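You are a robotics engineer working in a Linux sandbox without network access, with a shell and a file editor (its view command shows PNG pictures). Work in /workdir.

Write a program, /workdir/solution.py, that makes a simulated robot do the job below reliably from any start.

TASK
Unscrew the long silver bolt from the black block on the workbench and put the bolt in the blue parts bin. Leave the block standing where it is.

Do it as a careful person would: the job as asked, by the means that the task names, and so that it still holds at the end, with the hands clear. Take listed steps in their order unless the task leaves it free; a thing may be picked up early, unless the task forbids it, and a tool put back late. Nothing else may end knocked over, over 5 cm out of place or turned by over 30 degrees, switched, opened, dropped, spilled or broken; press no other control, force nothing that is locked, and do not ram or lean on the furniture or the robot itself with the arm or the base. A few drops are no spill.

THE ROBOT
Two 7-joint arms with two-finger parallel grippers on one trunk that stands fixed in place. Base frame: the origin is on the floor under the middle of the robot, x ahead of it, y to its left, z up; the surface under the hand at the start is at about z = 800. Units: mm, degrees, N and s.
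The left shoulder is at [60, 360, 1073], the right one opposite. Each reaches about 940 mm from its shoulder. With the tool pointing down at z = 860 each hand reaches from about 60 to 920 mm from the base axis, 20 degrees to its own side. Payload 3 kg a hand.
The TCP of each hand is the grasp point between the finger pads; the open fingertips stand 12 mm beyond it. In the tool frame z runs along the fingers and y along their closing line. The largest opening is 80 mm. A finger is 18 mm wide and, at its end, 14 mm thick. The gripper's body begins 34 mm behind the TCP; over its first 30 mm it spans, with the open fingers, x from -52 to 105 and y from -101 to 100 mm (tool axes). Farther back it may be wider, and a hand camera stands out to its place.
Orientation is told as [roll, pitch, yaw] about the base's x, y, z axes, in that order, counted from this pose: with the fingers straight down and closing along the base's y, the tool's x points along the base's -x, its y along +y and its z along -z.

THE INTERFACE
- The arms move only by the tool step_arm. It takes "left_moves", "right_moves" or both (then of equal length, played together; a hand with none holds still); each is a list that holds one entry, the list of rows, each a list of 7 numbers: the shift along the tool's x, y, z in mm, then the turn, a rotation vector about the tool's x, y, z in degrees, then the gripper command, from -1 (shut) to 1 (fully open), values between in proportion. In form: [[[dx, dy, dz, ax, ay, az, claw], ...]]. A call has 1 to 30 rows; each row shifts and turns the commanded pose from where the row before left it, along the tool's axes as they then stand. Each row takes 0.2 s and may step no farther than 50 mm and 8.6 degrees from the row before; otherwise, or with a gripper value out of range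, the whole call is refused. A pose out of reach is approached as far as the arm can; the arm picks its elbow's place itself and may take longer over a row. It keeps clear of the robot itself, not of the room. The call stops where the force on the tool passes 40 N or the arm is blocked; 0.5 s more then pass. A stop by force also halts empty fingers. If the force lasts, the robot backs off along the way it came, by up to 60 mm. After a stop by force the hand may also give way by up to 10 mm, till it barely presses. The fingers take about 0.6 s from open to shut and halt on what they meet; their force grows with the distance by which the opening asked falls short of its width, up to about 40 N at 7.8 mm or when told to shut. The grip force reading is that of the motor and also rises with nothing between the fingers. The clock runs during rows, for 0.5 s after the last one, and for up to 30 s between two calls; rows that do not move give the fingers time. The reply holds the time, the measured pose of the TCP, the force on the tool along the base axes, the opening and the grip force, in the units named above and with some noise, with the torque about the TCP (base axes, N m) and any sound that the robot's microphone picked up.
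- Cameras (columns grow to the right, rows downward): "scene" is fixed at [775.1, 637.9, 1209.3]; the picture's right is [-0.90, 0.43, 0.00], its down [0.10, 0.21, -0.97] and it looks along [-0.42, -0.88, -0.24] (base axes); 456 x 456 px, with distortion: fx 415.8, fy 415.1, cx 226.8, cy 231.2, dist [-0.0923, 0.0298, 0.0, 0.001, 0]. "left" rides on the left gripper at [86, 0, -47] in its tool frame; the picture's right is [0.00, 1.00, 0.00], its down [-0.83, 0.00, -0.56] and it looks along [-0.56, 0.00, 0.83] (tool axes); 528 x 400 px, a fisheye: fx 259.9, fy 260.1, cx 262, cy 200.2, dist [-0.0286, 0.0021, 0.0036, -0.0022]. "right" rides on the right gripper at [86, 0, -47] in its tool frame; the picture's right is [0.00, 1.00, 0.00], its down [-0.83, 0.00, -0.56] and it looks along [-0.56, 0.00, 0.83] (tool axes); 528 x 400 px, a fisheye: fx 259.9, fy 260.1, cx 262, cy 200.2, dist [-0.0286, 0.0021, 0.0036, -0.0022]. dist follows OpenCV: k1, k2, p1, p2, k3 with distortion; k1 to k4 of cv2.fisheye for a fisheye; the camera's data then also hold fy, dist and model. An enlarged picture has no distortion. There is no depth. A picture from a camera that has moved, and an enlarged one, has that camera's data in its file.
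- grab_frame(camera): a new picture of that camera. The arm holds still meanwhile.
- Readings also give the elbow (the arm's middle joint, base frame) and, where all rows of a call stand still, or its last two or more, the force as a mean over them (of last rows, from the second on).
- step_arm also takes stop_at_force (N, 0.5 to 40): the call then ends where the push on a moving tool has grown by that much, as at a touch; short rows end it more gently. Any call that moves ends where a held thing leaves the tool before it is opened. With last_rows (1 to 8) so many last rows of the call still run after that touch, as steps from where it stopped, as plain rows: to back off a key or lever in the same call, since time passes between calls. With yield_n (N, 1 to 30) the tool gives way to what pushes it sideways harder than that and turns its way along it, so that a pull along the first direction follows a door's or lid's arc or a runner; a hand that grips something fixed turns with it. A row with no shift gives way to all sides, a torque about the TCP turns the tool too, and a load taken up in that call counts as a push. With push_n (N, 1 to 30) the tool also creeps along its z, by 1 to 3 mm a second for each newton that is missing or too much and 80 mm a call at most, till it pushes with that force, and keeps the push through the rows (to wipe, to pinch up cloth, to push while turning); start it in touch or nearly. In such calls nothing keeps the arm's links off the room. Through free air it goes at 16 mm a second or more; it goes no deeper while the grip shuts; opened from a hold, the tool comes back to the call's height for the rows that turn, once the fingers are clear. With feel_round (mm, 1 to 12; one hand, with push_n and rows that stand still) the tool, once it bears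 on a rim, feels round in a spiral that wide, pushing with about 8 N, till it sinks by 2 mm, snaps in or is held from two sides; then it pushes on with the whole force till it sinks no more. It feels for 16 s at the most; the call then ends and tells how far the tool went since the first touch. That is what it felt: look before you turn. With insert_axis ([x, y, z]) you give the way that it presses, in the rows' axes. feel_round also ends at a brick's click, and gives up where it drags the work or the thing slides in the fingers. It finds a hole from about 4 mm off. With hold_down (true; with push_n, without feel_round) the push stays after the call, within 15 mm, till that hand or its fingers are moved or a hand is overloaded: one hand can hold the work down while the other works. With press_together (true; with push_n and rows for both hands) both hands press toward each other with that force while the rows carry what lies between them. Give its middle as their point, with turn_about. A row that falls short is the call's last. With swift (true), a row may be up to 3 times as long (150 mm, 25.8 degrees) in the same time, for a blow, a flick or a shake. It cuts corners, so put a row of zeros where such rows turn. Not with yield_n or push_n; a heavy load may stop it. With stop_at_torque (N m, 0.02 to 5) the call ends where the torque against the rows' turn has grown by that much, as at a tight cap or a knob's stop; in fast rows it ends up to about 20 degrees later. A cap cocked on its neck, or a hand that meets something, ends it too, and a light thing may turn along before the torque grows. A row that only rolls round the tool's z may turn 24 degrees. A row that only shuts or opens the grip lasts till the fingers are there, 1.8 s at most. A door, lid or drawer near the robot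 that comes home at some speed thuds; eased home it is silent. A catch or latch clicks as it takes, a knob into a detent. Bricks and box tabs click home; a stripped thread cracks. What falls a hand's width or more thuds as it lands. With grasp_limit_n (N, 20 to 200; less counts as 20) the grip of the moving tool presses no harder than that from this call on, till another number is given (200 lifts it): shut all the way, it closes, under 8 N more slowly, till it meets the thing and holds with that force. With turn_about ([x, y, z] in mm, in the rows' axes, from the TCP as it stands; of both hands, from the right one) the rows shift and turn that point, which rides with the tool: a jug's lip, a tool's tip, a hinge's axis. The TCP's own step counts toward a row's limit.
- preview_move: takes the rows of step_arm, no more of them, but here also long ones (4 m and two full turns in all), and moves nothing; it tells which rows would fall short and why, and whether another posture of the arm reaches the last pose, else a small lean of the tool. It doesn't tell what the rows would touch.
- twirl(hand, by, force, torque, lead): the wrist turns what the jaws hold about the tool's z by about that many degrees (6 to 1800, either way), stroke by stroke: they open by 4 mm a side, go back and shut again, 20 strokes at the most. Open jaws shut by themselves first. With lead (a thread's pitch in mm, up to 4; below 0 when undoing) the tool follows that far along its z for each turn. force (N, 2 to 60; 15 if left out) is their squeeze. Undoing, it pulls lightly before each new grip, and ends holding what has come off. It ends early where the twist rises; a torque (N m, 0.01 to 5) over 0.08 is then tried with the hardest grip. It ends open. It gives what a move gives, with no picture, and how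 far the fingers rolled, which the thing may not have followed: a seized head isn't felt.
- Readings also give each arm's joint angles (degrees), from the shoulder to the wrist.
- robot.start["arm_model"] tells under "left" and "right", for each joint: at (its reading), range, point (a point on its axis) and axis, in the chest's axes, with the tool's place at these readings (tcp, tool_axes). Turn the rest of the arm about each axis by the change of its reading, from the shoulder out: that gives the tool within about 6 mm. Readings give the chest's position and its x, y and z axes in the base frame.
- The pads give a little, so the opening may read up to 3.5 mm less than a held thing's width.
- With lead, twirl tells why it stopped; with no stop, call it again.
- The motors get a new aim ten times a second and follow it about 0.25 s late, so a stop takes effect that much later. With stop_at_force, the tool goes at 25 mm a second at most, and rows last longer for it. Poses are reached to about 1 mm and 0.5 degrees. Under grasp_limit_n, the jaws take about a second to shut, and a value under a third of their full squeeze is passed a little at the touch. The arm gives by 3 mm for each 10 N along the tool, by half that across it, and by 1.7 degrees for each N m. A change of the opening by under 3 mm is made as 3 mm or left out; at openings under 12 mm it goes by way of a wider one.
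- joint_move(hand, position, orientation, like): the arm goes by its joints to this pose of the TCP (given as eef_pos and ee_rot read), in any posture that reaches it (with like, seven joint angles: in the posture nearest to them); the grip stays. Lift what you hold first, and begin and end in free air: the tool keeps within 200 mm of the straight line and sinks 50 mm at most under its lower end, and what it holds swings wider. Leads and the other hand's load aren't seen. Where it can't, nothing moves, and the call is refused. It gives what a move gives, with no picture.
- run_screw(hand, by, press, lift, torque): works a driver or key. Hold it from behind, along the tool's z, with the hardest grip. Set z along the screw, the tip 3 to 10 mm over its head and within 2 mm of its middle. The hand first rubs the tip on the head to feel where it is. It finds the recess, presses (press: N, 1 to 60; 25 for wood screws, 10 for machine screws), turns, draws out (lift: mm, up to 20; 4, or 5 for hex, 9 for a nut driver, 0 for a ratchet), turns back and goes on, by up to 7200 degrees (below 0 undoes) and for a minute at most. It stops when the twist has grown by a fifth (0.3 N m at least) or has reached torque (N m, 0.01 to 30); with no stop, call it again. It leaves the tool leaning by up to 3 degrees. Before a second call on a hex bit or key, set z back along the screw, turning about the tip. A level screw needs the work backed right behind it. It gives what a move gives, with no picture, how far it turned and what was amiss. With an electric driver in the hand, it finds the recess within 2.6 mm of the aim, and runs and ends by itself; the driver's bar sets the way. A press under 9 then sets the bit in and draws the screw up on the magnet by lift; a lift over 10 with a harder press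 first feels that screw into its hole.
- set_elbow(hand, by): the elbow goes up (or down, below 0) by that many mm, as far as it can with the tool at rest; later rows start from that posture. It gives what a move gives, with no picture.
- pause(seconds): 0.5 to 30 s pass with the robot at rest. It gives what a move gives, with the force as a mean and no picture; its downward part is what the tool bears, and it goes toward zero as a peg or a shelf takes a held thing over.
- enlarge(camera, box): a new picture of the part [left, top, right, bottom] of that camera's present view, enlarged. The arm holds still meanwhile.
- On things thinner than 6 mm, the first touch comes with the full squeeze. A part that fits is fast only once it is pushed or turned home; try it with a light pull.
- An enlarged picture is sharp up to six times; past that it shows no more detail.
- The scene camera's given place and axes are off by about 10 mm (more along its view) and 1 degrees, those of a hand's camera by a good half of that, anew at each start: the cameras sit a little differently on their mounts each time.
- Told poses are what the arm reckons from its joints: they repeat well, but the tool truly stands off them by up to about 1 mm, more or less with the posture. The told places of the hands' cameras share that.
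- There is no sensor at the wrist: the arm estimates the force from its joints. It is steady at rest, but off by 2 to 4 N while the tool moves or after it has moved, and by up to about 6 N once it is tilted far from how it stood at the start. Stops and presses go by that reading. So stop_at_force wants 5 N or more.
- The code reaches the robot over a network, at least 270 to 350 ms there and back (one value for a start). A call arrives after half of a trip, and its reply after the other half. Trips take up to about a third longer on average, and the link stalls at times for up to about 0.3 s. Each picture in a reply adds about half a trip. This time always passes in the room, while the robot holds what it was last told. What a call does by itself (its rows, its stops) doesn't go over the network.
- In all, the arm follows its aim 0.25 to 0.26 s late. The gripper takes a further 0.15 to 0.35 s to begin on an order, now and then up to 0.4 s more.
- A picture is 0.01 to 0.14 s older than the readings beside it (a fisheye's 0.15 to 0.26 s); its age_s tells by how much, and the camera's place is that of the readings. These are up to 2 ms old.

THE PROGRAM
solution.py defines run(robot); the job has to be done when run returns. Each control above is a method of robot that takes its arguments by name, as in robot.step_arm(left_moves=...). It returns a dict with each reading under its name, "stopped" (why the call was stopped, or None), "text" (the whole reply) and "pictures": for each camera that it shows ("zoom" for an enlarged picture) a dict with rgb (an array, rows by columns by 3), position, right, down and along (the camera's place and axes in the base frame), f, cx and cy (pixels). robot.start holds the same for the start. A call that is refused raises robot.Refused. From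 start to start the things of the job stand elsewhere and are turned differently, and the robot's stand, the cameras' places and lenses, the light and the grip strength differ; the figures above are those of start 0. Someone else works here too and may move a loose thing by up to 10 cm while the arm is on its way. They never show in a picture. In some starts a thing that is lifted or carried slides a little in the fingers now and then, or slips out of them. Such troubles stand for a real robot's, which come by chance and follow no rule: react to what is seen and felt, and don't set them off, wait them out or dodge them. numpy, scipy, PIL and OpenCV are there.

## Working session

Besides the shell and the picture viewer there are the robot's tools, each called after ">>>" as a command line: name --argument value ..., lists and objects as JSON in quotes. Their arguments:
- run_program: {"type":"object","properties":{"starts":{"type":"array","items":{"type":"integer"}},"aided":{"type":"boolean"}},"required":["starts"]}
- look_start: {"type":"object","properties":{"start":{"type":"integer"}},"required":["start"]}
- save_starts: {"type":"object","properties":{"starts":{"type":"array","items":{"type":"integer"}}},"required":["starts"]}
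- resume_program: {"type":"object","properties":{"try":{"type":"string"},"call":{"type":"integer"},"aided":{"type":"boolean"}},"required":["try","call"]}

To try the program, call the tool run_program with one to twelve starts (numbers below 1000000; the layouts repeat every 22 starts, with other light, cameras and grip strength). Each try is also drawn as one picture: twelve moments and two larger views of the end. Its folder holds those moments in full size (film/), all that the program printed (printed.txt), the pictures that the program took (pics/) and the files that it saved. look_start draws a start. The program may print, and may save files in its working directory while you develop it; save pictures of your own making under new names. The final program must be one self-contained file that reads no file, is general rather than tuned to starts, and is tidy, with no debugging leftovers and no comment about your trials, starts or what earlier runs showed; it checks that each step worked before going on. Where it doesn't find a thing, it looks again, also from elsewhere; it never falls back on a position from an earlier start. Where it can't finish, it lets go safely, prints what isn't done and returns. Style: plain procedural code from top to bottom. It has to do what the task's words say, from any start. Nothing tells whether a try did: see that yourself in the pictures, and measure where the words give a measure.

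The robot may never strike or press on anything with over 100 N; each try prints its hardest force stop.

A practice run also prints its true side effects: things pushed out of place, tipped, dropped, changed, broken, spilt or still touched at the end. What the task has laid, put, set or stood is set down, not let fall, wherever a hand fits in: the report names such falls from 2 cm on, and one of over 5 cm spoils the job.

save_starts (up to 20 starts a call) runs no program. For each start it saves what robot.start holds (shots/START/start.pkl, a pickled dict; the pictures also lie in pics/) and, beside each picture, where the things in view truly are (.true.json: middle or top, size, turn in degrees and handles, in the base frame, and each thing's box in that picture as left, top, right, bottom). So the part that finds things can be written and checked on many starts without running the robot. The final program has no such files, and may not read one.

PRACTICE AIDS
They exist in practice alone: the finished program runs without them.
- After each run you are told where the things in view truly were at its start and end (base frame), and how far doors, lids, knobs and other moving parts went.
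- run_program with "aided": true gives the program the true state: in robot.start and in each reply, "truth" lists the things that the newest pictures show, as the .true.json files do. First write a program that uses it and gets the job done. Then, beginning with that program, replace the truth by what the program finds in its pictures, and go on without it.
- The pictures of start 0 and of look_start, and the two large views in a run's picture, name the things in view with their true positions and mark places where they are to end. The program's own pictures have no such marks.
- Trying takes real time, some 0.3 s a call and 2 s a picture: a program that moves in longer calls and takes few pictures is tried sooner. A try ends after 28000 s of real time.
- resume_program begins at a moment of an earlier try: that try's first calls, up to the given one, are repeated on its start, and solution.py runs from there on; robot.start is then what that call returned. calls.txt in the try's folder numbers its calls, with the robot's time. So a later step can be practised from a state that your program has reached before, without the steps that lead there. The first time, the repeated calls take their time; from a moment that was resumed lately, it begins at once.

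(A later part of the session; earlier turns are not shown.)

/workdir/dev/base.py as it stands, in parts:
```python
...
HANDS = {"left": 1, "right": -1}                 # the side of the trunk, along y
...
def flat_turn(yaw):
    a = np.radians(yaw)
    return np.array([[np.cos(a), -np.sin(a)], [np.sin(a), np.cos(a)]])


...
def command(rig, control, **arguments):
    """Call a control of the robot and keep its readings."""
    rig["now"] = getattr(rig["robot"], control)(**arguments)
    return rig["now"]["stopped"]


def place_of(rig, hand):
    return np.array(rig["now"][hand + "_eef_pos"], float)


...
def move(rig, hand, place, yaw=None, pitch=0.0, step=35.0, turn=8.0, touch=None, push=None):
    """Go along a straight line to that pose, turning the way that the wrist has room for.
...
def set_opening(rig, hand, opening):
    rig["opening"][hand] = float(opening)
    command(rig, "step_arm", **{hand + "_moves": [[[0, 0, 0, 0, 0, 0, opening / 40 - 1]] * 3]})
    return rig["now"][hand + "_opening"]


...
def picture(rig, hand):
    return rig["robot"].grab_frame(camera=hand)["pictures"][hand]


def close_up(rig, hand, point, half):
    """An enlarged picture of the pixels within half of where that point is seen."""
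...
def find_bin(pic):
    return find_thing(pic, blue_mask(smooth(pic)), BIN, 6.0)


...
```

>>> resume_program --try "007_start0" --call 100 --aided true

```text
start 0: the program ran to its end; ended at 262 s after 9 calls; force stops 0; side effects: block black was pushed out of place; bolt is still touched; picture: runs/009_start0/film.png
truly, at the start (base frame, mm): long bolt middle [463.0, 82.0, 880.0], turned -90.0 degrees; parts bin middle [654.0, -297.0, 838.0], turned 27.0 degrees; test block middle [470.0, 100.0, 834.0], turned -90.0 degrees; dowel pin middle [522.0, -479.0, 831.0], turned -90.0 degrees; dowel pin middle [522.0, -507.0, 831.0], turned -90.0 degrees; dowel pin middle [522.0, -535.0, 831.0], turned -90.0 degrees; vise release button middle [816.0, 127.0, 848.0], slid to -0.0 (shut 0.0, open 6.0); pin rack middle [522.0, -535.0, 811.0], turned -90.0 degrees; parts bin middle [664.0, -490.0, 838.0], turned -90.0 degrees; medium bolt middle [652.0, -477.0, 807.0], turned -8.0 degrees; short bolt middle [671.0, -480.0, 814.0], turned -139.0 degrees; vise jaw middle [864.0, 196.0, 833.0], slid to 61.6 (shut 0.0, open 97.0)
truly, at the end (base frame, mm): long bolt middle [461.0, 81.0, 903.0], turned 36.0 degrees; parts bin middle [654.0, -297.0, 838.0], turned 27.0 degrees; test block middle [468.0, 98.0, 847.0], turned -90.0 degrees; vise release button middle [816.0, 127.0, 848.0], slid to -0.0 (shut 0.0, open 6.0); vise handle middle [864.0, 14.0, 847.0], turned to 0.0 degrees (shut 0.0, open 360.0); vise jaw middle [864.0, 196.0, 833.0], slid to 61.6 (shut 0.0, open 97.0)
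truly, parts that move: vise release button slides from 0 (shut) to 6 (open) mm: -0 at the start, -0 to -0 on the way, -0 at the end; vise jaw slides from 0 (shut) to 97 (open) mm: 61.6 at the start, 61.6 to 61.6 on the way, 61.6 at the end; vise handle turns from 0 (shut) to 360 (open) degrees: 0 at the start, 0 to 0 on the way, 0 at the end
```

```bash
cd /workdir/runs; for d in $(ls -d 008* 009*); do echo $d; grep -v 'grab\|lag' $d/log.txt | sed 's/; bin[^;]*//' | cut -c1-230; done
```

```text
008_start0
   T bolt [462, 83, 890] y150 t0; block [469, 100, 834] y-89 t0
1 294.8 twirl r {'by': -6, 'lead': -1.27, 'force': 40} [461.8, 82.2, 909.0] [-0.1, 0.0, -113.3] F [0.1, 0.0, -0.6] o 17.6 0.1 j7 -175.8 -6.0 1  
   T bolt [462, 82, 890] y156 t0; block [469, 100, 834] y-89 t0
3 297.1 step_arm r {'right_moves': 3} [461.8, 82.2, 909.1] [-0.1, 0.0, -113.3] F [0.0, 0.0, -0.5] o 10.0 39.6 j7 -175.8    
4 298.2 step_arm r {'right_moves': 1} [461.5, 82.2, 913.5] [-0.1, 0.0, -113.3] F [0.9, -0.5, -0.2] o 9.6 39.4 j7 -176.0    
   T bolt [462, 82, 894] y156 t0; block [469, 100, 834] y-89 t0
6 299.9 step_arm r {'right_moves': 1} [461.6, 82.2, 916.7] [-0.1, 0.0, -113.3] F [-0.4, -0.6, 0.1] o 9.6 40.4 j7 -176.2    
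   T bolt [462, 82, 897] y156 t0; block [469, 100, 834] y-89 t0
8 301.5 step_arm r {'right_moves': 1} [461.8, 82.1, 922.7] [-0.1, 0.0, -113.3] F [0.4, -0.4, 0.7] o 9.6 39.9 j7 -176.6    
   T bolt [462, 82, 903] y156 t0; block [469, 100, 834] y-89 t0
009_start0
   T bolt [462, 82, 889] y30 t0; block [469, 100, 834] y-89 t0
1 254.7 twirl r {'by': -6, 'lead': -1.27, 'force': 40} [461.7, 82.3, 906.5] [0.1, 0.0, -113.5] F [0.3, -0.6, 0.4] o 18.0 0.1 j7 -175.0 -6.0 1  
   T bolt [461, 82, 889] y36 t0; block [469, 99, 834] y-90 t0
3 256.9 step_arm r {'right_moves': 3} [461.6, 82.3, 906.5] [0.1, 0.0, -113.5] F [0.2, -0.5, 0.5] o 10.0 39.6 j7 -175.0    
4 258.0 step_arm r {'right_moves': 1} [461.4, 82.1, 909.9] [0.1, -0.1, -113.5] F [1.1, 0.4, -3.3] o 10.0 39.4 j7 -175.2    
   T bolt [461, 82, 892] y36 t0; block [469, 99, 837] y-90 t0
6 259.7 step_arm r {'right_moves': 1} [461.2, 82.1, 914.8] [0.1, -0.1, -113.6] F [0.4, 0.3, -3.4] o 10.0 40.4 j7 -175.5    
   T bolt [461, 81, 897] y36 t0; block [468, 99, 842] y-90 t0
8 261.4 step_arm r {'right_moves': 1} [461.3, 81.9, 920.1] [0.1, -0.1, -113.6] F [-0.3, -0.2, -3.7] o 10.0 39.9 j7 -175.8    
   T bolt [461, 81, 903] y36 t1; block [468, 98, 847] y-90 t1
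```

```bash
cd /workdir; cat > dev/e6.py <<'E'
def run(robot):
    rig = {"robot": robot, "now": robot.start, "opening": {hand: 0.0 for hand in HANDS}, "aim": {}}
    hand = 'right'
    p = place_of(rig, hand)
    move(rig, hand, [p[0], p[1], 945]); picture(rig, hand)
    for k in range(4):
        command(rig, 'pause', seconds=25); picture(rig, hand)
    c = np.array([654, -297.]); yaw = 27
    front = flat_turn(yaw) @ [0, -1]
    move(rig, hand, [*c, 990], yaw); find_bin(picture(rig, hand))
    move(rig, hand, [*(c - 5*front), 865], yaw, touch=8); picture(rig, hand)
    move(rig, hand, [*(c - 5*front), 844], touch=5, step=1); picture(rig, hand)
    z = place_of(rig, hand)[2]
    set_opening(rig, hand, 16); picture(rig, hand)
    for d in (5, 15, 22, 30):
        move(rig, hand, [*(c + d*front), 847], step=3, touch=6); picture(rig, hand)
    move(rig, hand, [*(c + 30*front), 930]); picture(rig, hand)
    move(rig, hand, [*(c + flat_turn(yaw) @ [40, 0]), 1000]); picture(rig, hand)
    close_up(rig, hand, [*c, 820], 100)
E
cat dev/base.py dev/steps.py dev/e6.py dev/log.py > solution.py
```

```text
(no output)
```

>>> resume_program --try "007_start0" --call 116 --aided true

```text
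start 0: the program crashed; ended at 432 s after 30 calls; force stops 0; side effects: none; picture: runs/010_start0/film.png
truly, at the start (base frame, mm): long bolt middle [463.0, 82.0, 880.0], turned -90.0 degrees; parts bin middle [654.0, -297.0, 838.0], turned 27.0 degrees; test block middle [470.0, 100.0, 834.0], turned -90.0 degrees; dowel pin middle [522.0, -479.0, 831.0], turned -90.0 degrees; dowel pin middle [522.0, -507.0, 831.0], turned -90.0 degrees; dowel pin middle [522.0, -535.0, 831.0], turned -90.0 degrees; vise release button middle [816.0, 127.0, 848.0], slid to -0.0 (shut 0.0, open 6.0); pin rack middle [522.0, -535.0, 811.0], turned -90.0 degrees; parts bin middle [664.0, -490.0, 838.0], turned -90.0 degrees; medium bolt middle [652.0, -477.0, 807.0], turned -8.0 degrees; short bolt middle [671.0, -480.0, 814.0], turned -139.0 degrees; vise jaw middle [864.0, 196.0, 833.0], slid to 61.6 (shut 0.0, open 97.0)
truly, at the end (base frame, mm): long bolt middle [648.0, -311.0, 807.0], turned 2.0 degrees; parts bin middle [654.0, -297.0, 838.0], turned 27.0 degrees; parts bin middle [664.0, -490.0, 838.0], turned -90.0 degrees; short bolt middle [671.0, -480.0, 814.0], turned -139.0 degrees; short bolt middle [675.0, -478.0, 807.0], turned -123.0 degrees; medium bolt middle [652.0, -477.0, 807.0], turned -8.0 degrees; medium bolt middle [682.0, -484.0, 807.0], turned -124.0 degrees; short bolt middle [693.0, -497.0, 807.0], turned 131.0 degrees; medium bolt middle [714.0, -503.0, 807.0], turned -179.0 degrees; medium bolt middle [691.0, -513.0, 810.0], turned 48.0 degrees; dowel pin middle [522.0, -479.0, 831.0], turned -90.0 degrees; dowel pin middle [522.0, -507.0, 831.0], turned -90.0 degrees; hex nut middle [870.0, -508.0, 816.0], turned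 -90.0 degrees; dowel pin middle [522.0, -535.0, 831.0], turned -90.0 degrees; pin rack middle [522.0, -535.0, 811.0], turned -90.0 degrees; vise handle middle [864.0, 14.0, 847.0], turned to 0.0 degrees (shut 0.0, open 360.0)
truly, parts that move: vise release button slides from 0 (shut) to 6 (open) mm: -0 at the start, -0 to -0 on the way, -0 at the end; vise jaw slides from 0 (shut) to 97 (open) mm: 61.6 at the start, 61.6 to 61.6 on the way, 61.6 at the end; vise handle turns from 0 (shut) to 360 (open) degrees: 0 at the start, 0 to 0 on the way, 0 at the end; silver housing bushing slides from 0 (shut) to 12 (open) mm: 0 at the start, 0 to 0 on the way, 0 at the end
Traceback (most recent call last):
  File "solution.py", line 353, in run
    _run(_Proxy(robot))
    ~~~~^^^^^^^^^^^^^^^
  File "solution.py", line 322, in run
    close_up(rig, hand, [*c, 820], 100)
    ~~~~~~~~^^^^^^^^^^^^^^^^^^^^^^^^^^^
  File "solution.py", line 148, in close_up
    first = rig["robot"].start["pictures"][hand]
            ~~~~~~~~~~~~~~~~~~~~~~~~~~~~~~^^^^^^
KeyError: 'right'
```

```bash
cd /workdir/runs; for d in $(ls -d 010*); do echo $d; grep -v 'grab\|lag' $d/log.txt | sed 's/; block.*//' | cut -c1-180; done
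```

```text
010_start0
   T bolt [462, 83, 890] y150 t0; bin [654, -297, 838] y27 t0
1 291.2 step_arm r {'right_moves': 2} [461.2, 82.9, 941.4] [-0.1, -0.1, -119.6] F [-0.6, -0.1, -0.7] o 9.6 39.5 j7 -172.1    
   T bolt [461, 82, 922] y150 t0; bin [654, -297, 838] y27 t0
3 317.7 pause r {'seconds': 25} [461.2, 82.9, 941.3] [-0.1, 0.0, -119.6] F [-0.8, -0.1, -0.6] o 9.6 39.8 j7 -172.1    
   T bolt [461, 82, 922] y150 t0; bin [654, -297, 838] y27 t0
5 344.2 pause r {'seconds': 25} [461.2, 82.8, 941.3] [-0.1, 0.0, -119.6] F [-0.8, -0.2, -0.6] o 9.6 40.0 j7 -172.1    
   T bolt [461, 82, 922] y150 t0; bin [654, -297, 838] y27 t0
7 370.6 pause r {'seconds': 25} [461.2, 82.8, 941.3] [-0.1, 0.0, -119.6] F [-0.8, -0.1, -0.6] o 9.6 40.1 j7 -172.1    
   T bolt [461, 82, 922] y150 t0; bin [654, -297, 838] y27 t0
9 397.0 pause r {'seconds': 25} [461.2, 82.9, 941.3] [-0.1, 0.0, -119.6] F [-0.9, -0.2, -0.5] o 9.6 40.2 j7 -172.1    
   T bolt [461, 82, 922] y150 t0; bin [654, -297, 838] y27 t0
11 403.9 step_arm r {'right_moves': 27} [655.4, -296.9, 991.0] [-0.2, -0.4, 27.5] F [-0.2, 1.5, 1.1] o 9.6 40.3 j7 -17.2    
   T bolt [656, -297, 970] y-62 t0; bin [654, -297, 838] y27 t0
   # fits [([659.0, -296.9, 28.5], 3.9)]
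13 410.6 step_arm r {'right_moves': 4, 'stop_at_force': 8} [653.2, -292.0, 865.9] [-0.3, -0.4, 27.1] F [0.1, 0.7, 1.6] o 9.6 40.2 j7 -11.3    
   T bolt [654, -292, 846] y-63 t0; bin [654, -297, 838] y27 t0
15 416.4 step_arm r {'right_moves': 21, 'stop_at_force': 5} [653.9, -292.3, 848.0] [-0.2, -0.4, 27.1] F [-0.3, 0.0, 1.2] o 9.6 39.7 j7 -10.7   stopped in row 21 (right hand): the f
   T bolt [655, -292, 827] y-63 t0; bin [654, -297, 838] y27 t0
17 418.8 step_arm r {'right_moves': 3} [653.9, -292.3, 848.0] [-0.3, -0.4, 27.1] F [-0.4, -0.1, 1.0] o 16.0 0.1 j7 -10.7    
   T bolt [655, -292, 827] y-63 t0; bin [654, -297, 838] y27 t0
19 421.1 step_arm r {'right_moves': 4, 'stop_at_force': 6} [658.4, -301.3, 846.8] [-0.2, -0.4, 27.1] F [-0.8, -0.5, 0.3] o 16.0 0.0 j7 -11.7    
   T bolt [656, -298, 827] y-62 t15; bin [654, -297, 838] y27 t0
21 423.4 step_arm r {'right_moves': 4, 'stop_at_force': 6} [662.4, -310.4, 846.8] [-0.2, -0.4, 27.1] F [0.2, 0.4, 0.1] o 16.0 0.1 j7 -12.6    
   T bolt [657, -304, 826] y-59 t28; bin [654, -297, 838] y27 t0
23 425.4 step_arm r {'right_moves': 3, 'stop_at_force': 6} [665.7, -315.7, 847.2] [-0.2, -0.4, 27.1] F [-0.8, 1.4, 0.6] o 16.0 0.0 j7 -13.3    
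   T bolt [657, -307, 824] y-54 t39; bin [654, -297, 838] y27 t0
25 427.6 step_arm r {'right_moves': 3, 'stop_at_force': 6} [669.9, -323.7, 846.4] [-0.2, -0.4, 27.1] F [1.0, 0.4, 0.2] o 16.0 0.1 j7 -14.1    
   T bolt [648, -311, 807] y2 t87; bin [654, -297, 838] y27 t0
27 429.7 step_arm r {'right_moves': 3} [669.3, -324.1, 930.3] [-0.2, -0.5, 27.1] F [0.3, 0.9, 0.9] o 16.0 0.0 j7 -17.1    
   T bolt [648, -311, 807] y2 t87; bin [654, -297, 838] y27 t0
29 431.7 step_arm r {'right_moves': 3} [690.3, -278.6, 1000.0] [-0.3, -0.4, 27.1] F [-0.5, -0.7, 0.6] o 16.0 0.0 j7 -14.1    
   T bolt [648, -311, 807] y2 t87; bin [654, -297, 838] y27 t0
```

```bash
cd /workdir; cat > dev/base.py <<'E'
"""Unscrew the long bolt from the black block and lay it in the blue parts bin.

Lengths are in mm and angles in degrees; places are in the base frame.
"""
import cv2
import numpy as np
from scipy.optimize import least_squares
from scipy.spatial.transform import Rotation

# The robot.
SIDES = {"left": 1, "right": -1}
SHOULDER = np.array([60.0, 360.0])
REACH = 795.0                   # level distance from the shoulder, tool down
TOOL_DOWN = np.diag([-1.0, 1.0, -1.0])
CAMERA_OUT = 86.0               # from the tool's axis
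FINGERTIP = 12.0                # beyond the TCP
PALM = 34.0                     # behind the TCP

# The things. Corners count from the middle of the foot; the bin's low front is toward its -y.
BENCH = 800.0
BLOCK_HEIGHT = 65.5
BLOCK = np.array([[x, y, z] for x in (-30.5, 30.5) for y in (-27.5, 27.5) for z in (0, BLOCK_HEIGHT)])
BIN_HEIGHT = 76.0
BIN = np.array([[x, y, z] for x in (-51.0, 51.0) for y, z in
                [(54, 0), (69, 66), (69, BIN_HEIGHT), (-50, BIN_HEIGHT), (-69, 40), (-66, 14), (-42, 0)]])
BOLT_LENGTH = 49.0
HEAD_FLATS = 11.1
HEAD_HEIGHT = 4.0
PITCH = 1.27

# The way of working.
STROKE = 240                    # a multiple of the head's 60 degrees
PRESS = 8                       # N; keeps the loose block from turning along
CARRY_Z = BENCH + BIN_HEIGHT + BOLT_LENGTH + 15
LOWEST_IN_BIN = BENCH + BIN_HEIGHT - PALM + 4


class GiveUp(Exception):
    """A step can't be done; the text says why."""


def trace(*words):
    pass


# ---------------------------------------------------------------- geometry

def flat_turn(yaw):
    a = np.radians(yaw)
    return np.array([[np.cos(a), -np.sin(a)], [np.sin(a), np.cos(a)]])


def heading(yaw):
    return flat_turn(yaw)[:, 0]


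def tool_axes(angles):
    return Rotation.from_euler("xyz", angles, degrees=True).as_matrix() @ TOOL_DOWN


def nearest_angle(angle, near, period=360.0):
    return near + (angle - near + period / 2) % period - period / 2


def lens(pic):
    matrix = np.array([[pic["f"], 0, pic["cx"]], [0, pic.get("fy", pic["f"]), pic["cy"]], [0, 0, 1]], float)
    return matrix, np.array(pic.get("dist", np.zeros(5)), float)


def pixel_rays(pic, pixels):
    """The directions in which these pixels look."""
    undistort = cv2.fisheye.undistortPoints if pic.get("model") == "fisheye" else cv2.undistortPoints
    xy = undistort(np.asarray(pixels, float).reshape(-1, 1, 2), *lens(pic)).reshape(-1, 2)
    return xy[:, :1] * pic["right"] + xy[:, 1:] * pic["down"] + pic["along"]


def project(pic, points):
    """The pixels at which a hand camera, or its enlarged picture, shows these points."""
    seen = (np.reshape(points, (-1, 3)) - pic["position"]) @ np.array([pic["right"], pic["down"], pic["along"]]).T
    matrix, dist = lens(pic)
    if pic.get("model") == "fisheye":
        off = np.maximum(np.hypot(seen[:, 0], seen[:, 1]), 1e-9)
        angle = np.arctan2(off, seen[:, 2])
        scale = angle * (1 + sum(k * angle ** (2 * i + 2) for i, k in enumerate(dist))) / off
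    else:
        scale = 1 / np.maximum(seen[:, 2], 1e-9)
    return seen[:, :2] * scale[:, None] * np.diag(matrix)[:2] + matrix[:2, 2]


def on_level(pic, rays, z):
    """Where rays from the camera meet the level z."""
    return pic["position"][:2] + rays[:, :2] * ((z - pic["position"][2]) / np.minimum(rays[:, 2:], -1e-3))


def stand(corners, pose):
    """The corners of a thing that stands on the bench at pose (x, y, yaw)."""
    return np.c_[corners[:, :2] @ flat_turn(pose[2]).T + pose[:2], corners[:, 2] + BENCH]


# ------------------------------------------------------------------ motion

def reading(arm, name):
    return np.array(arm["now"][arm["hand"] + "_" + name], float)


def pose_of(arm):
    """x, y, z, roll, pitch, yaw of the TCP."""
    return np.r_[reading(arm, "eef_pos"), reading(arm, "ee_rot")]


def from_shoulder(arm, spot):
    return np.asarray(spot[:2]) - SHOULDER * [1, SIDES[arm["hand"]]]


def beyond_reach(arm, spot):
    return np.linalg.norm(from_shoulder(arm, spot)) - REACH


def within_reach(arm, spot):
    """The spot, or the nearest one that the hand reaches."""
    out = from_shoulder(arm, spot)
    return spot[:2] - out / np.linalg.norm(out) * max(0.0, beyond_reach(arm, spot))


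def easy_yaw(arm):
    """The yaw, counted on from the present one, that puts the last joint in the middle of its range."""
    model = arm["robot"].start["arm_model"][arm["hand"]]
    sense = -np.sign(np.dot(model["axis"][6], model["tool_axes"][2]))
    return pose_of(arm)[5] + sense * (np.mean(model["range"][6]) - reading(arm, "joint angles")[6])


def play(arm, steps, **limits):
    """Run steps (shift and turn, in tool axes) with the opening that is set. Returns why they stopped, or None."""
    rows = [[*map(float, step), arm["opening"] / 40 - 1] for step in steps]
    for first in range(0, len(rows), 30):
        arm["now"] = arm["robot"].step_arm(**{arm["hand"] + "_moves": [rows[first:first + 30]]}, **limits)
        if arm["now"]["stopped"]:
            break
    return arm["now"]["stopped"]


def move(arm, spot, z, yaw=None, pitch=0.0, step=35.0, **limits):
    """Go along a straight line, turning the way that the wrist has room for. Returns why it stopped, or None.

    Rows count from the commanded pose, which the readings scatter about; arm["aim"] keeps track of it.
    """
    here, aim = pose_of(arm), arm["aim"]
    aim[5] = nearest_angle(aim[5], here[5])
    aim += (here - aim) * np.where(np.abs(here - aim) > 2, 1, 0.3)
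    goal = np.r_[spot[:2], z, 0.0, pitch, aim[5] if yaw is None else nearest_angle(yaw, easy_yaw(arm))]
    way = goal - aim
    count = int(np.ceil(max(1, np.linalg.norm(way[:3]) / step, np.linalg.norm(way[3:]) / 8)))
    frames = [tool_axes(pose[3:]) for pose in np.linspace(aim, goal, count + 1)]
    stopped = play(arm, [[*(a.T @ way[:3] / count), *Rotation.from_matrix(a.T @ b).as_rotvec(degrees=True)]
                         for a, b in zip(frames, frames[1:])], **limits)
    arm["aim"] = goal
    trace("lag", (pose_of(arm) - goal)[:3].round(1), nearest_angle((pose_of(arm) - goal)[3:], 0).round(1))
    return stopped


def travel(arm, spot, z, yaw=None, pitch=0.0):
    """A move through free air, as far as the hand reaches."""
    stopped = move(arm, within_reach(arm, spot), z, yaw, pitch)
    if stopped and not dropped(arm):
        raise GiveUp("the %s arm was stopped on its way (%s)" % (arm["hand"], stopped))


def rise(arm, z):
    here = pose_of(arm)
    move(arm, here[:2], max(z, here[2]), pitch=here[4])


def set_opening(arm, opening):
    arm["opening"] = float(opening)
    play(arm, np.zeros((3, 6)))
    return reading(arm, "opening")


def holding(arm):
    return arm["opening"] == 0 and reading(arm, "opening") > 2.5


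def dropped(arm):
    return "left the tool" in (arm["now"]["stopped"] or "")


# ------------------------------------------------------------------ vision

def picture(arm):
    pic = arm["robot"].grab_frame(camera=arm["hand"])["pictures"][arm["hand"]]
    arm["view"] = pic, pose_of(arm)
    return pic


def close_up(arm, point, half):
    """An enlarged picture of the pixels within half of where that point is seen."""
    (pic, then), here = arm["view"], pose_of(arm)
    pixel = project(pic, then[:3] + tool_axes(then[3:]) @ tool_axes(here[3:]).T @ (point - here[:3]))[0]
    u, v = np.clip(pixel, half, np.array(pic["rgb"].shape[1::-1]) - half).astype(int).tolist()
    box = [u - half, v - half, u + half, v + half]
    return arm["robot"].enlarge(camera=arm["hand"], box=box)["pictures"]["zoom"]


def smooth(pic):
    return cv2.GaussianBlur(pic["rgb"].astype(np.float32), (0, 0), 0.8)


def fingertip_row(pic):
    """The rows above this one never show the hand's own fingers."""
    return int(min(pic["cy"] + 0.25 * pic["f"], len(pic["rgb"])))


def blue_mask(pic):
    rgb = smooth(pic)
    return rgb[..., 2] > 1.6 * rgb[..., :2].max(axis=2) + 12


def black_mask(pic):
    rgb = smooth(pic)[:fingertip_row(pic)]
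    value = rgb.max(axis=2)
    bright = np.percentile(value, 75)
    return (value < 0.45 * bright) & (value - rgb.min(axis=2) < 0.12 * bright)


def outlines(mask, smallest):
    """The outer borders of a mask's blobs, the largest first."""
    mask = cv2.morphologyEx(mask.astype(np.uint8), cv2.MORPH_OPEN, np.ones((3, 3), np.uint8))
    found, _ = cv2.findContours(mask, cv2.RETR_EXTERNAL, cv2.CHAIN_APPROX_NONE)
    found = sorted((c for c in found if cv2.contourArea(c) > smallest), key=cv2.contourArea, reverse=True)
    return [c.reshape(-1, 2) for c in found]


def fit_outline(pic, outline, cut, corners):
    """Stand a thing with these corners on the bench so that it fills the outline: its pose and the misfit.

    Where the outline is cut off by the picture's edge, the thing may reach farther.
    """
    level = BENCH + corners[:, 2].max() / 2
    seen = on_level(pic, pixel_rays(pic, outline), level)
    compass = np.array([heading(a) for a in range(0, 360, 10)])
    extent = (seen @ compass.T).max(axis=0)
    open_ended = cut[(seen @ compass.T).argmax(axis=0)]
    if open_ended.mean() > 0.6:
        return None, np.inf

    def misfit(pose):
        over = (on_level(pic, stand(corners, pose) - pic["position"], level) @ compass.T).max(axis=0) - extent
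        return np.where(open_ended, np.minimum(over, 0), over)

    best = min((least_squares(misfit, [*seen.mean(axis=0), yaw], max_nfev=25) for yaw in range(0, 360, 45)),
               key=lambda fit: fit.cost)
    return best.x, np.sqrt(2 * best.cost / np.sum(~open_ended))


def find_thing(pic, mask, corners, tolerance):
    """The pose of the blob that is shaped most like the thing, or None."""
    fits = []
    for outline in outlines(mask, 120)[:12]:
        rays = pixel_rays(pic, outline)
        span = np.ptp(on_level(pic, rays, BENCH + corners[:, 2].max() / 2), axis=0).max()
        if rays[:, 2].max() < -0.2 and 0.7 < span / np.ptp(corners[:, :2], axis=0).max() < 2.6:
            cut = np.any((outline < 2) | (outline > np.array(mask.shape[::-1]) - 3), axis=1)
            fits.append(fit_outline(pic, outline, cut, corners))
    pose, misfit = min(fits, key=lambda fit: fit[1], default=(None, np.inf))
    trace("fit", len(corners), None if pose is None else pose.round(1), [round(float(f[1]), 1) for f in fits])
    return pose if misfit < tolerance else None


def find_block(pic):
    return find_thing(pic, black_mask(pic), BLOCK, 5.0)


def find_bin(pic):
    return find_thing(pic, blue_mask(pic), BIN, 7.0)


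def find_head(pic):
    """The bolt's head as a bright spot on the block, seen from above.

    Returns the slope of the ray to its middle, its width as a slope, the yaw of a corner,
    and how like a hexagon it is (1 at best); or None.
    """
    black = black_mask(pic)
    blobs = outlines(black, 0.03 * black.size)
    if not blobs:
        return None
    block = cv2.fillConvexPoly(np.zeros(black.shape, np.uint8), cv2.convexHull(blobs[0]), 1)
    grey = smooth(pic)[:len(black)].mean(axis=2)
    dark = np.median(grey[black & (block > 0)])
    depth = cv2.distanceTransform(block & (grey > dark + 0.15 * (np.percentile(grey, 75) - dark)), cv2.DIST_L2, 5)
    radius = depth.max()
    if radius < 6:
        return None
    off = np.linalg.norm(np.indices(black.shape).T - np.unravel_index(depth.argmax(), depth.shape), axis=2).T
    bright = np.median(grey[off < 0.8 * radius])
    spots = outlines((grey > dark + 0.45 * (bright - dark)) & (block > 0) & (off < 1.7 * radius), radius ** 2)
    if not spots:
        return None
    rays = pixel_rays(pic, spots[0])
    border = rays[:, :2] / -rays[:, 2:]
    moments = cv2.moments(np.float32(border * 1000))
    middle = np.array([moments["m10"], moments["m01"]]) / moments["m00"] / 1000
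    width = np.sqrt(moments["m00"] / np.sin(np.pi / 3)) / 1000
    spokes = (border - middle) @ np.array([1, 1j])
    around = np.linspace(-np.pi, np.pi, 180, endpoint=False)
    profile = np.interp(around, np.angle(spokes), np.abs(spokes), period=2 * np.pi)
    sixth = np.mean(profile * np.exp(6j * around))
    return middle, width, np.degrees(np.angle(sixth)) / 6, 2 * abs(sixth) ** 2 / np.var(profile)
E
cat > dev/steps.py <<'E'


# -------------------------------------------------------- finding the bolt

def look_round(arms, finders):
    """Look down from high above the bench, from place after place, till each finder has found its thing."""
    found = [None] * len(finders)
    for x, y in [(380, 220), (520, 200), (300, 380), (560, 420)]:
        for arm in arms:
            rise(arm, BENCH + 250)
            travel(arm, np.array([x, SIDES[arm["hand"]] * y]), BENCH + 350, 0)
            pic = picture(arm)
            found = [finder(pic) if pose is None else pose for finder, pose in zip(finders, found)]
        if all(pose is not None for pose in found):
            break
    return found


def park(arm):
    rise(arm, BENCH + 250)
    travel(arm, np.array([300, SIDES[arm["hand"]] * 480]), BENCH + 350, 0)


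def sight_head(arm, spot, yaw):
    """Bring the camera straight over the head. Returns its place, its top's level and a corner's yaw, or None."""
    for _ in range(5):
        travel(arm, spot + CAMERA_OUT * heading(yaw), BENCH + 195, yaw)
        pic = close_up(arm, np.r_[spot, BENCH + BLOCK_HEIGHT], 70)
        head = find_head(pic)
        trace("head", head and np.r_[head].round(3))
        if head is None:
            return None
        slope, width, corner, likeness = head
        distance = HEAD_FLATS / width
        spot = pic["position"][:2] + slope * np.clip(distance, 120, 160)
        if np.linalg.norm(slope) < 0.025 and likeness > 0.6:
            return spot, pic["position"][2] - distance, corner
    return None


def locate_head(arm, block):
    """The head's place, its top's level and a corner's yaw, or None.

    The camera's mounting error turns with the hand, so sightings from three sides cancel it.
    """
    yaws = [yaw for yaw in easy_yaw(arm) + np.arange(120, -121, -40)
            if beyond_reach(arm, block[:2] + CAMERA_OUT * heading(yaw)) < -20]
    if len(yaws) < 3:
        return None
    yaws = [yaws[0], yaws[len(yaws) // 2], yaws[-1]]
    sights = []
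    for yaw in yaws:
        sights.append(sight_head(arm, sights[-1][0] if sights else block[:2], yaw))
        if sights[-1] is None:
            return None
    spots, tops, corners = zip(*sights)
    system = np.vstack([np.c_[np.eye(2), flat_turn(yaw)] for yaw in yaws])
    solution = np.linalg.lstsq(system, np.concatenate(spots), rcond=None)[0]
    trace("located", solution.round(2), (system @ solution - np.concatenate(spots)).round(2), np.round(tops, 1), np.round(corners, 1))
    if np.abs(system @ solution - np.concatenate(spots)).max() > 1.0:
        return None
    return solution[:2], np.mean(tops), corners[-1]


def reach_head(arm, block):
    """Bring the open fingers round the head, square to two flats. Returns its place, top and that yaw, or None."""
    travel(arm, block, BENCH + 240, 0)
    block = find_block(picture(arm))
    head = None if block is None else locate_head(arm, block)
    if head is None:
        return None
    spot, top, corner = head
    set_opening(arm, 0)
    travel(arm, spot, top + FINGERTIP + 40)
    yaw = nearest_angle(corner, easy_yaw(arm) - STROKE / 2, 60)
    touched = (move(arm, spot, top + FINGERTIP + 12, yaw, stop_at_force=8)
               or move(arm, spot, top + FINGERTIP - 14, step=1.5, stop_at_force=5))
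    felt = pose_of(arm)[2] - FINGERTIP
    trace("top", felt)
    rise(arm, felt + FINGERTIP + 10)
    if not touched or abs(felt - top) > 14:
        return None
    set_opening(arm, 22)
    if move(arm, spot, felt - HEAD_HEIGHT / 2, stop_at_force=8):
        return None
    return spot, felt, yaw


# -------------------------------------------------------------- unscrewing

def block_came_along(arm):
    """Lift the bolt a little. A block that still hangs on it looks the same to the hand's camera afterwards."""
    before = black_mask(picture(arm))
    rise(arm, pose_of(arm)[2] + 12)
    after = black_mask(picture(arm))
    columns = slice(before.shape[1] // 4, 3 * before.shape[1] // 4)
    change = np.sum((before ^ after)[:, columns]) / np.sum(before[:, columns])
    trace("change", change)
    return change < 0.12


def unscrew(arm, spot, top, yaw):
    """Turn the bolt out stroke by stroke, pressing down lightly, and end holding it free."""
    engaged = BENCH + BLOCK_HEIGHT + BOLT_LENGTH - top
    to_go = 60 * max(1, round((engaged / PITCH * 360 + STROKE / 2) / 60))
    for _ in range(to_go // STROKE + 12):
        turn = to_go % STROKE or STROKE
        find_block(picture(arm))
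        if not HEAD_FLATS - 3.5 < set_opening(arm, 0) < HEAD_FLATS + 2.5:
            raise GiveUp("the fingers didn't shut on the bolt's head")
        before = pose_of(arm)[2]
        stopped = play(arm, [np.zeros(6)] * 5 + [[0, 0, 0, 0, 0, -10]] * (turn // 10), push_n=PRESS)
        if stopped:
            raise GiveUp("turning the bolt was stopped (%s)" % stopped)
        arm["aim"][5] += turn
        trace("rise", turn, round(pose_of(arm)[2] - before, 1))
        to_go = max(0, to_go - turn)
        if to_go == 0:
            level = pose_of(arm)[2]
            if not block_came_along(arm):
                return
            move(arm, spot, level, step=3)
        top = min(top + PITCH * turn / 360, BENCH + BLOCK_HEIGHT + BOLT_LENGTH)
        set_opening(arm, 21)
        yaw = nearest_angle(yaw, easy_yaw(arm) - STROKE / 2, 60)
        travel(arm, spot, top - HEAD_HEIGHT / 2, yaw)
        travel(arm, spot, top - HEAD_HEIGHT / 2, yaw)
    raise GiveUp("the bolt doesn't come out of the block")


# ------------------------------------------------------------- the bin

def yaw_along(arm, bin_):
    """The yaw that has the fingers close along the bin's length, the camera toward the robot if the wrist allows."""
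    easy = easy_yaw(arm)
    yaws = [nearest_angle(bin_[2] + half, easy) for half in (0, 180)]
    return min(yaws, key=lambda yaw: (abs(yaw - easy) > 130, -heading(yaw)[0]))


def carry_to_bin(arm, other, bin_):
    """Carry the bolt over the bin, looking again till the bin is seen where it was expected. Returns its pose."""
    rise(arm, CARRY_Z)
    for _ in range(6):
        yaw = yaw_along(arm, bin_)
        if holding(arm):
            travel(arm, bin_[:2] + 15 * heading(yaw), CARRY_Z, yaw)
        if not holding(arm):
            return bin_
        seen = find_bin(picture(arm))
        if seen is not None and np.linalg.norm(seen[:2] - bin_[:2]) < 20:
            return seen
        if seen is None:
            seen = find_bin(picture(other))
        if seen is None:
            rise(arm, BENCH + 300)
            seen = find_bin(picture(arm))
        if seen is None:
            seen, = look_round([other, arm], [find_bin])
            park(other)
        if seen is None:
            break
        bin_ = seen
    raise GiveUp("the blue bin wasn't found again")


def lay_down(arm, bin_):
    """Stand the bolt's tip on the bin's floor, then let it lean over between the loosened fingers till it lies."""
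    front = flat_turn(bin_[2]) @ [0, -1]
    spot = within_reach(arm, bin_[:2] - 8 * front)
    travel(arm, spot, CARRY_Z, nearest_angle(bin_[2], pose_of(arm)[5], 180))
    stopped = move(arm, spot, BENCH + BOLT_LENGTH + 18, stop_at_force=8)
    if not stopped:
        move(arm, spot, LOWEST_IN_BIN, step=1, stop_at_force=5)
    picture(arm)
    set_opening(arm, 16)
    move(arm, within_reach(arm, spot + 30 * front), LOWEST_IN_BIN, step=3, stop_at_force=6)
    rise(arm, CARRY_Z)


def run(robot):
    arms = [{"robot": robot, "hand": hand, "now": robot.start, "aim": np.zeros(6), "opening": 80.0} for hand in SIDES]
    for arm in arms:
        arm["aim"] = pose_of(arm)
    try:
        for _ in range(4):
            block, bin_ = look_round(arms, [find_block, find_bin])
            if block is None or bin_ is None:
                raise GiveUp("the %s wasn't found" % ("black block" if block is None else "blue bin"))
            arm, other = sorted(arms, key=lambda a: max(beyond_reach(a, block), beyond_reach(a, bin_)))
            park(other)
            head = reach_head(arm, block)
            if head:
                break
        else:
            raise GiveUp("the bolt's head wasn't found")
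        unscrew(arm, *head)
        bin_ = carry_to_bin(arm, other, bin_)
        if holding(arm):
            lay_down(arm, bin_)
            travel(arm, bin_[:2] + 30 * heading(pose_of(arm)[5]), BENCH + 200)
            find_bin(picture(arm))
            close_up(arm, np.r_[bin_[:2], BENCH + 20], 100)
        else:
            print("slipped")
            rise(arm, BENCH + 220)
            picture(arm)
            close_up(arm, np.r_[pose_of(arm)[:2], BENCH], 130)
    except (GiveUp, robot.Refused) as why:
        print("Not done:", why)
E
cat > dev/sum.py <<'E'
import sys, re, glob
for d in sorted(glob.glob('runs/%s_start*' % sys.argv[1]), key=lambda s: int(s.split('start')[1])):
    L = open(d + '/log.txt').read().split('\n')
    g = lambda k: [l.strip()[2+len(k):].strip() for l in L if l.startswith('   # ' + k)]
    T = [l for l in L if l.startswith('   T')]
    def seq(name):
        out = []
        for l in T:
            m = re.search(name + r' \[(-?\d+), (-?\d+), (\d+)\] y(-?\d+) t(\d+)', l)
            if m: out.append(tuple(map(int, m.groups())))
        return out
    bl, bi, bo = seq('block'), seq('bin'), seq('bolt')
    hand = [l.split()[3] for l in L if 'push_n' in l][:1]
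    print(d[5:], hand, 'heads', len(g('head')), 'loc', [x.split(']')[0][1:].split()[:2] for x in g('located')], 'top', [x[:5] for x in g('top')], 'chg', [x[:4] for x in g('change')])
    print('    rise', ' '.join(x.split()[1] for x in g('rise')))
    if bl: print('    block', bl[0], bl[-1], 'bin', bi[0], bi[-1], 'bolt', bo[0][:2], bo[-1])
    for l in L:
        if re.search('left the tool|reach|blocked|sound|heard|40 N', l): print('    !', l[:60], '...', l[-170:])
    p = open(d + '/printed.txt').read().strip()
    if p: print('    printed:', p[-300:])
E
cat dev/base.py dev/steps.py dev/log.py > solution.py; python3 - <<'E'
import pickle, numpy as np, solution as s
for d in ('008','009'):
    m=[s.black_mask(pickle.load(open(f'runs/{d}_start0/p00{k}_right.pkl','rb'))[0]) for k in (2,5,7,9)]
    print(d,[round(np.sum((m[0]^x)[:,132:396])/np.sum(m[0][:,132:396]),3) for x in m[1:]])
E
rm -f log.txt
```

```text
008 [np.float64(0.086), np.float64(0.139), np.float64(0.223)]
009 [np.float64(0.013), np.float64(0.028), np.float64(0.048)]
```

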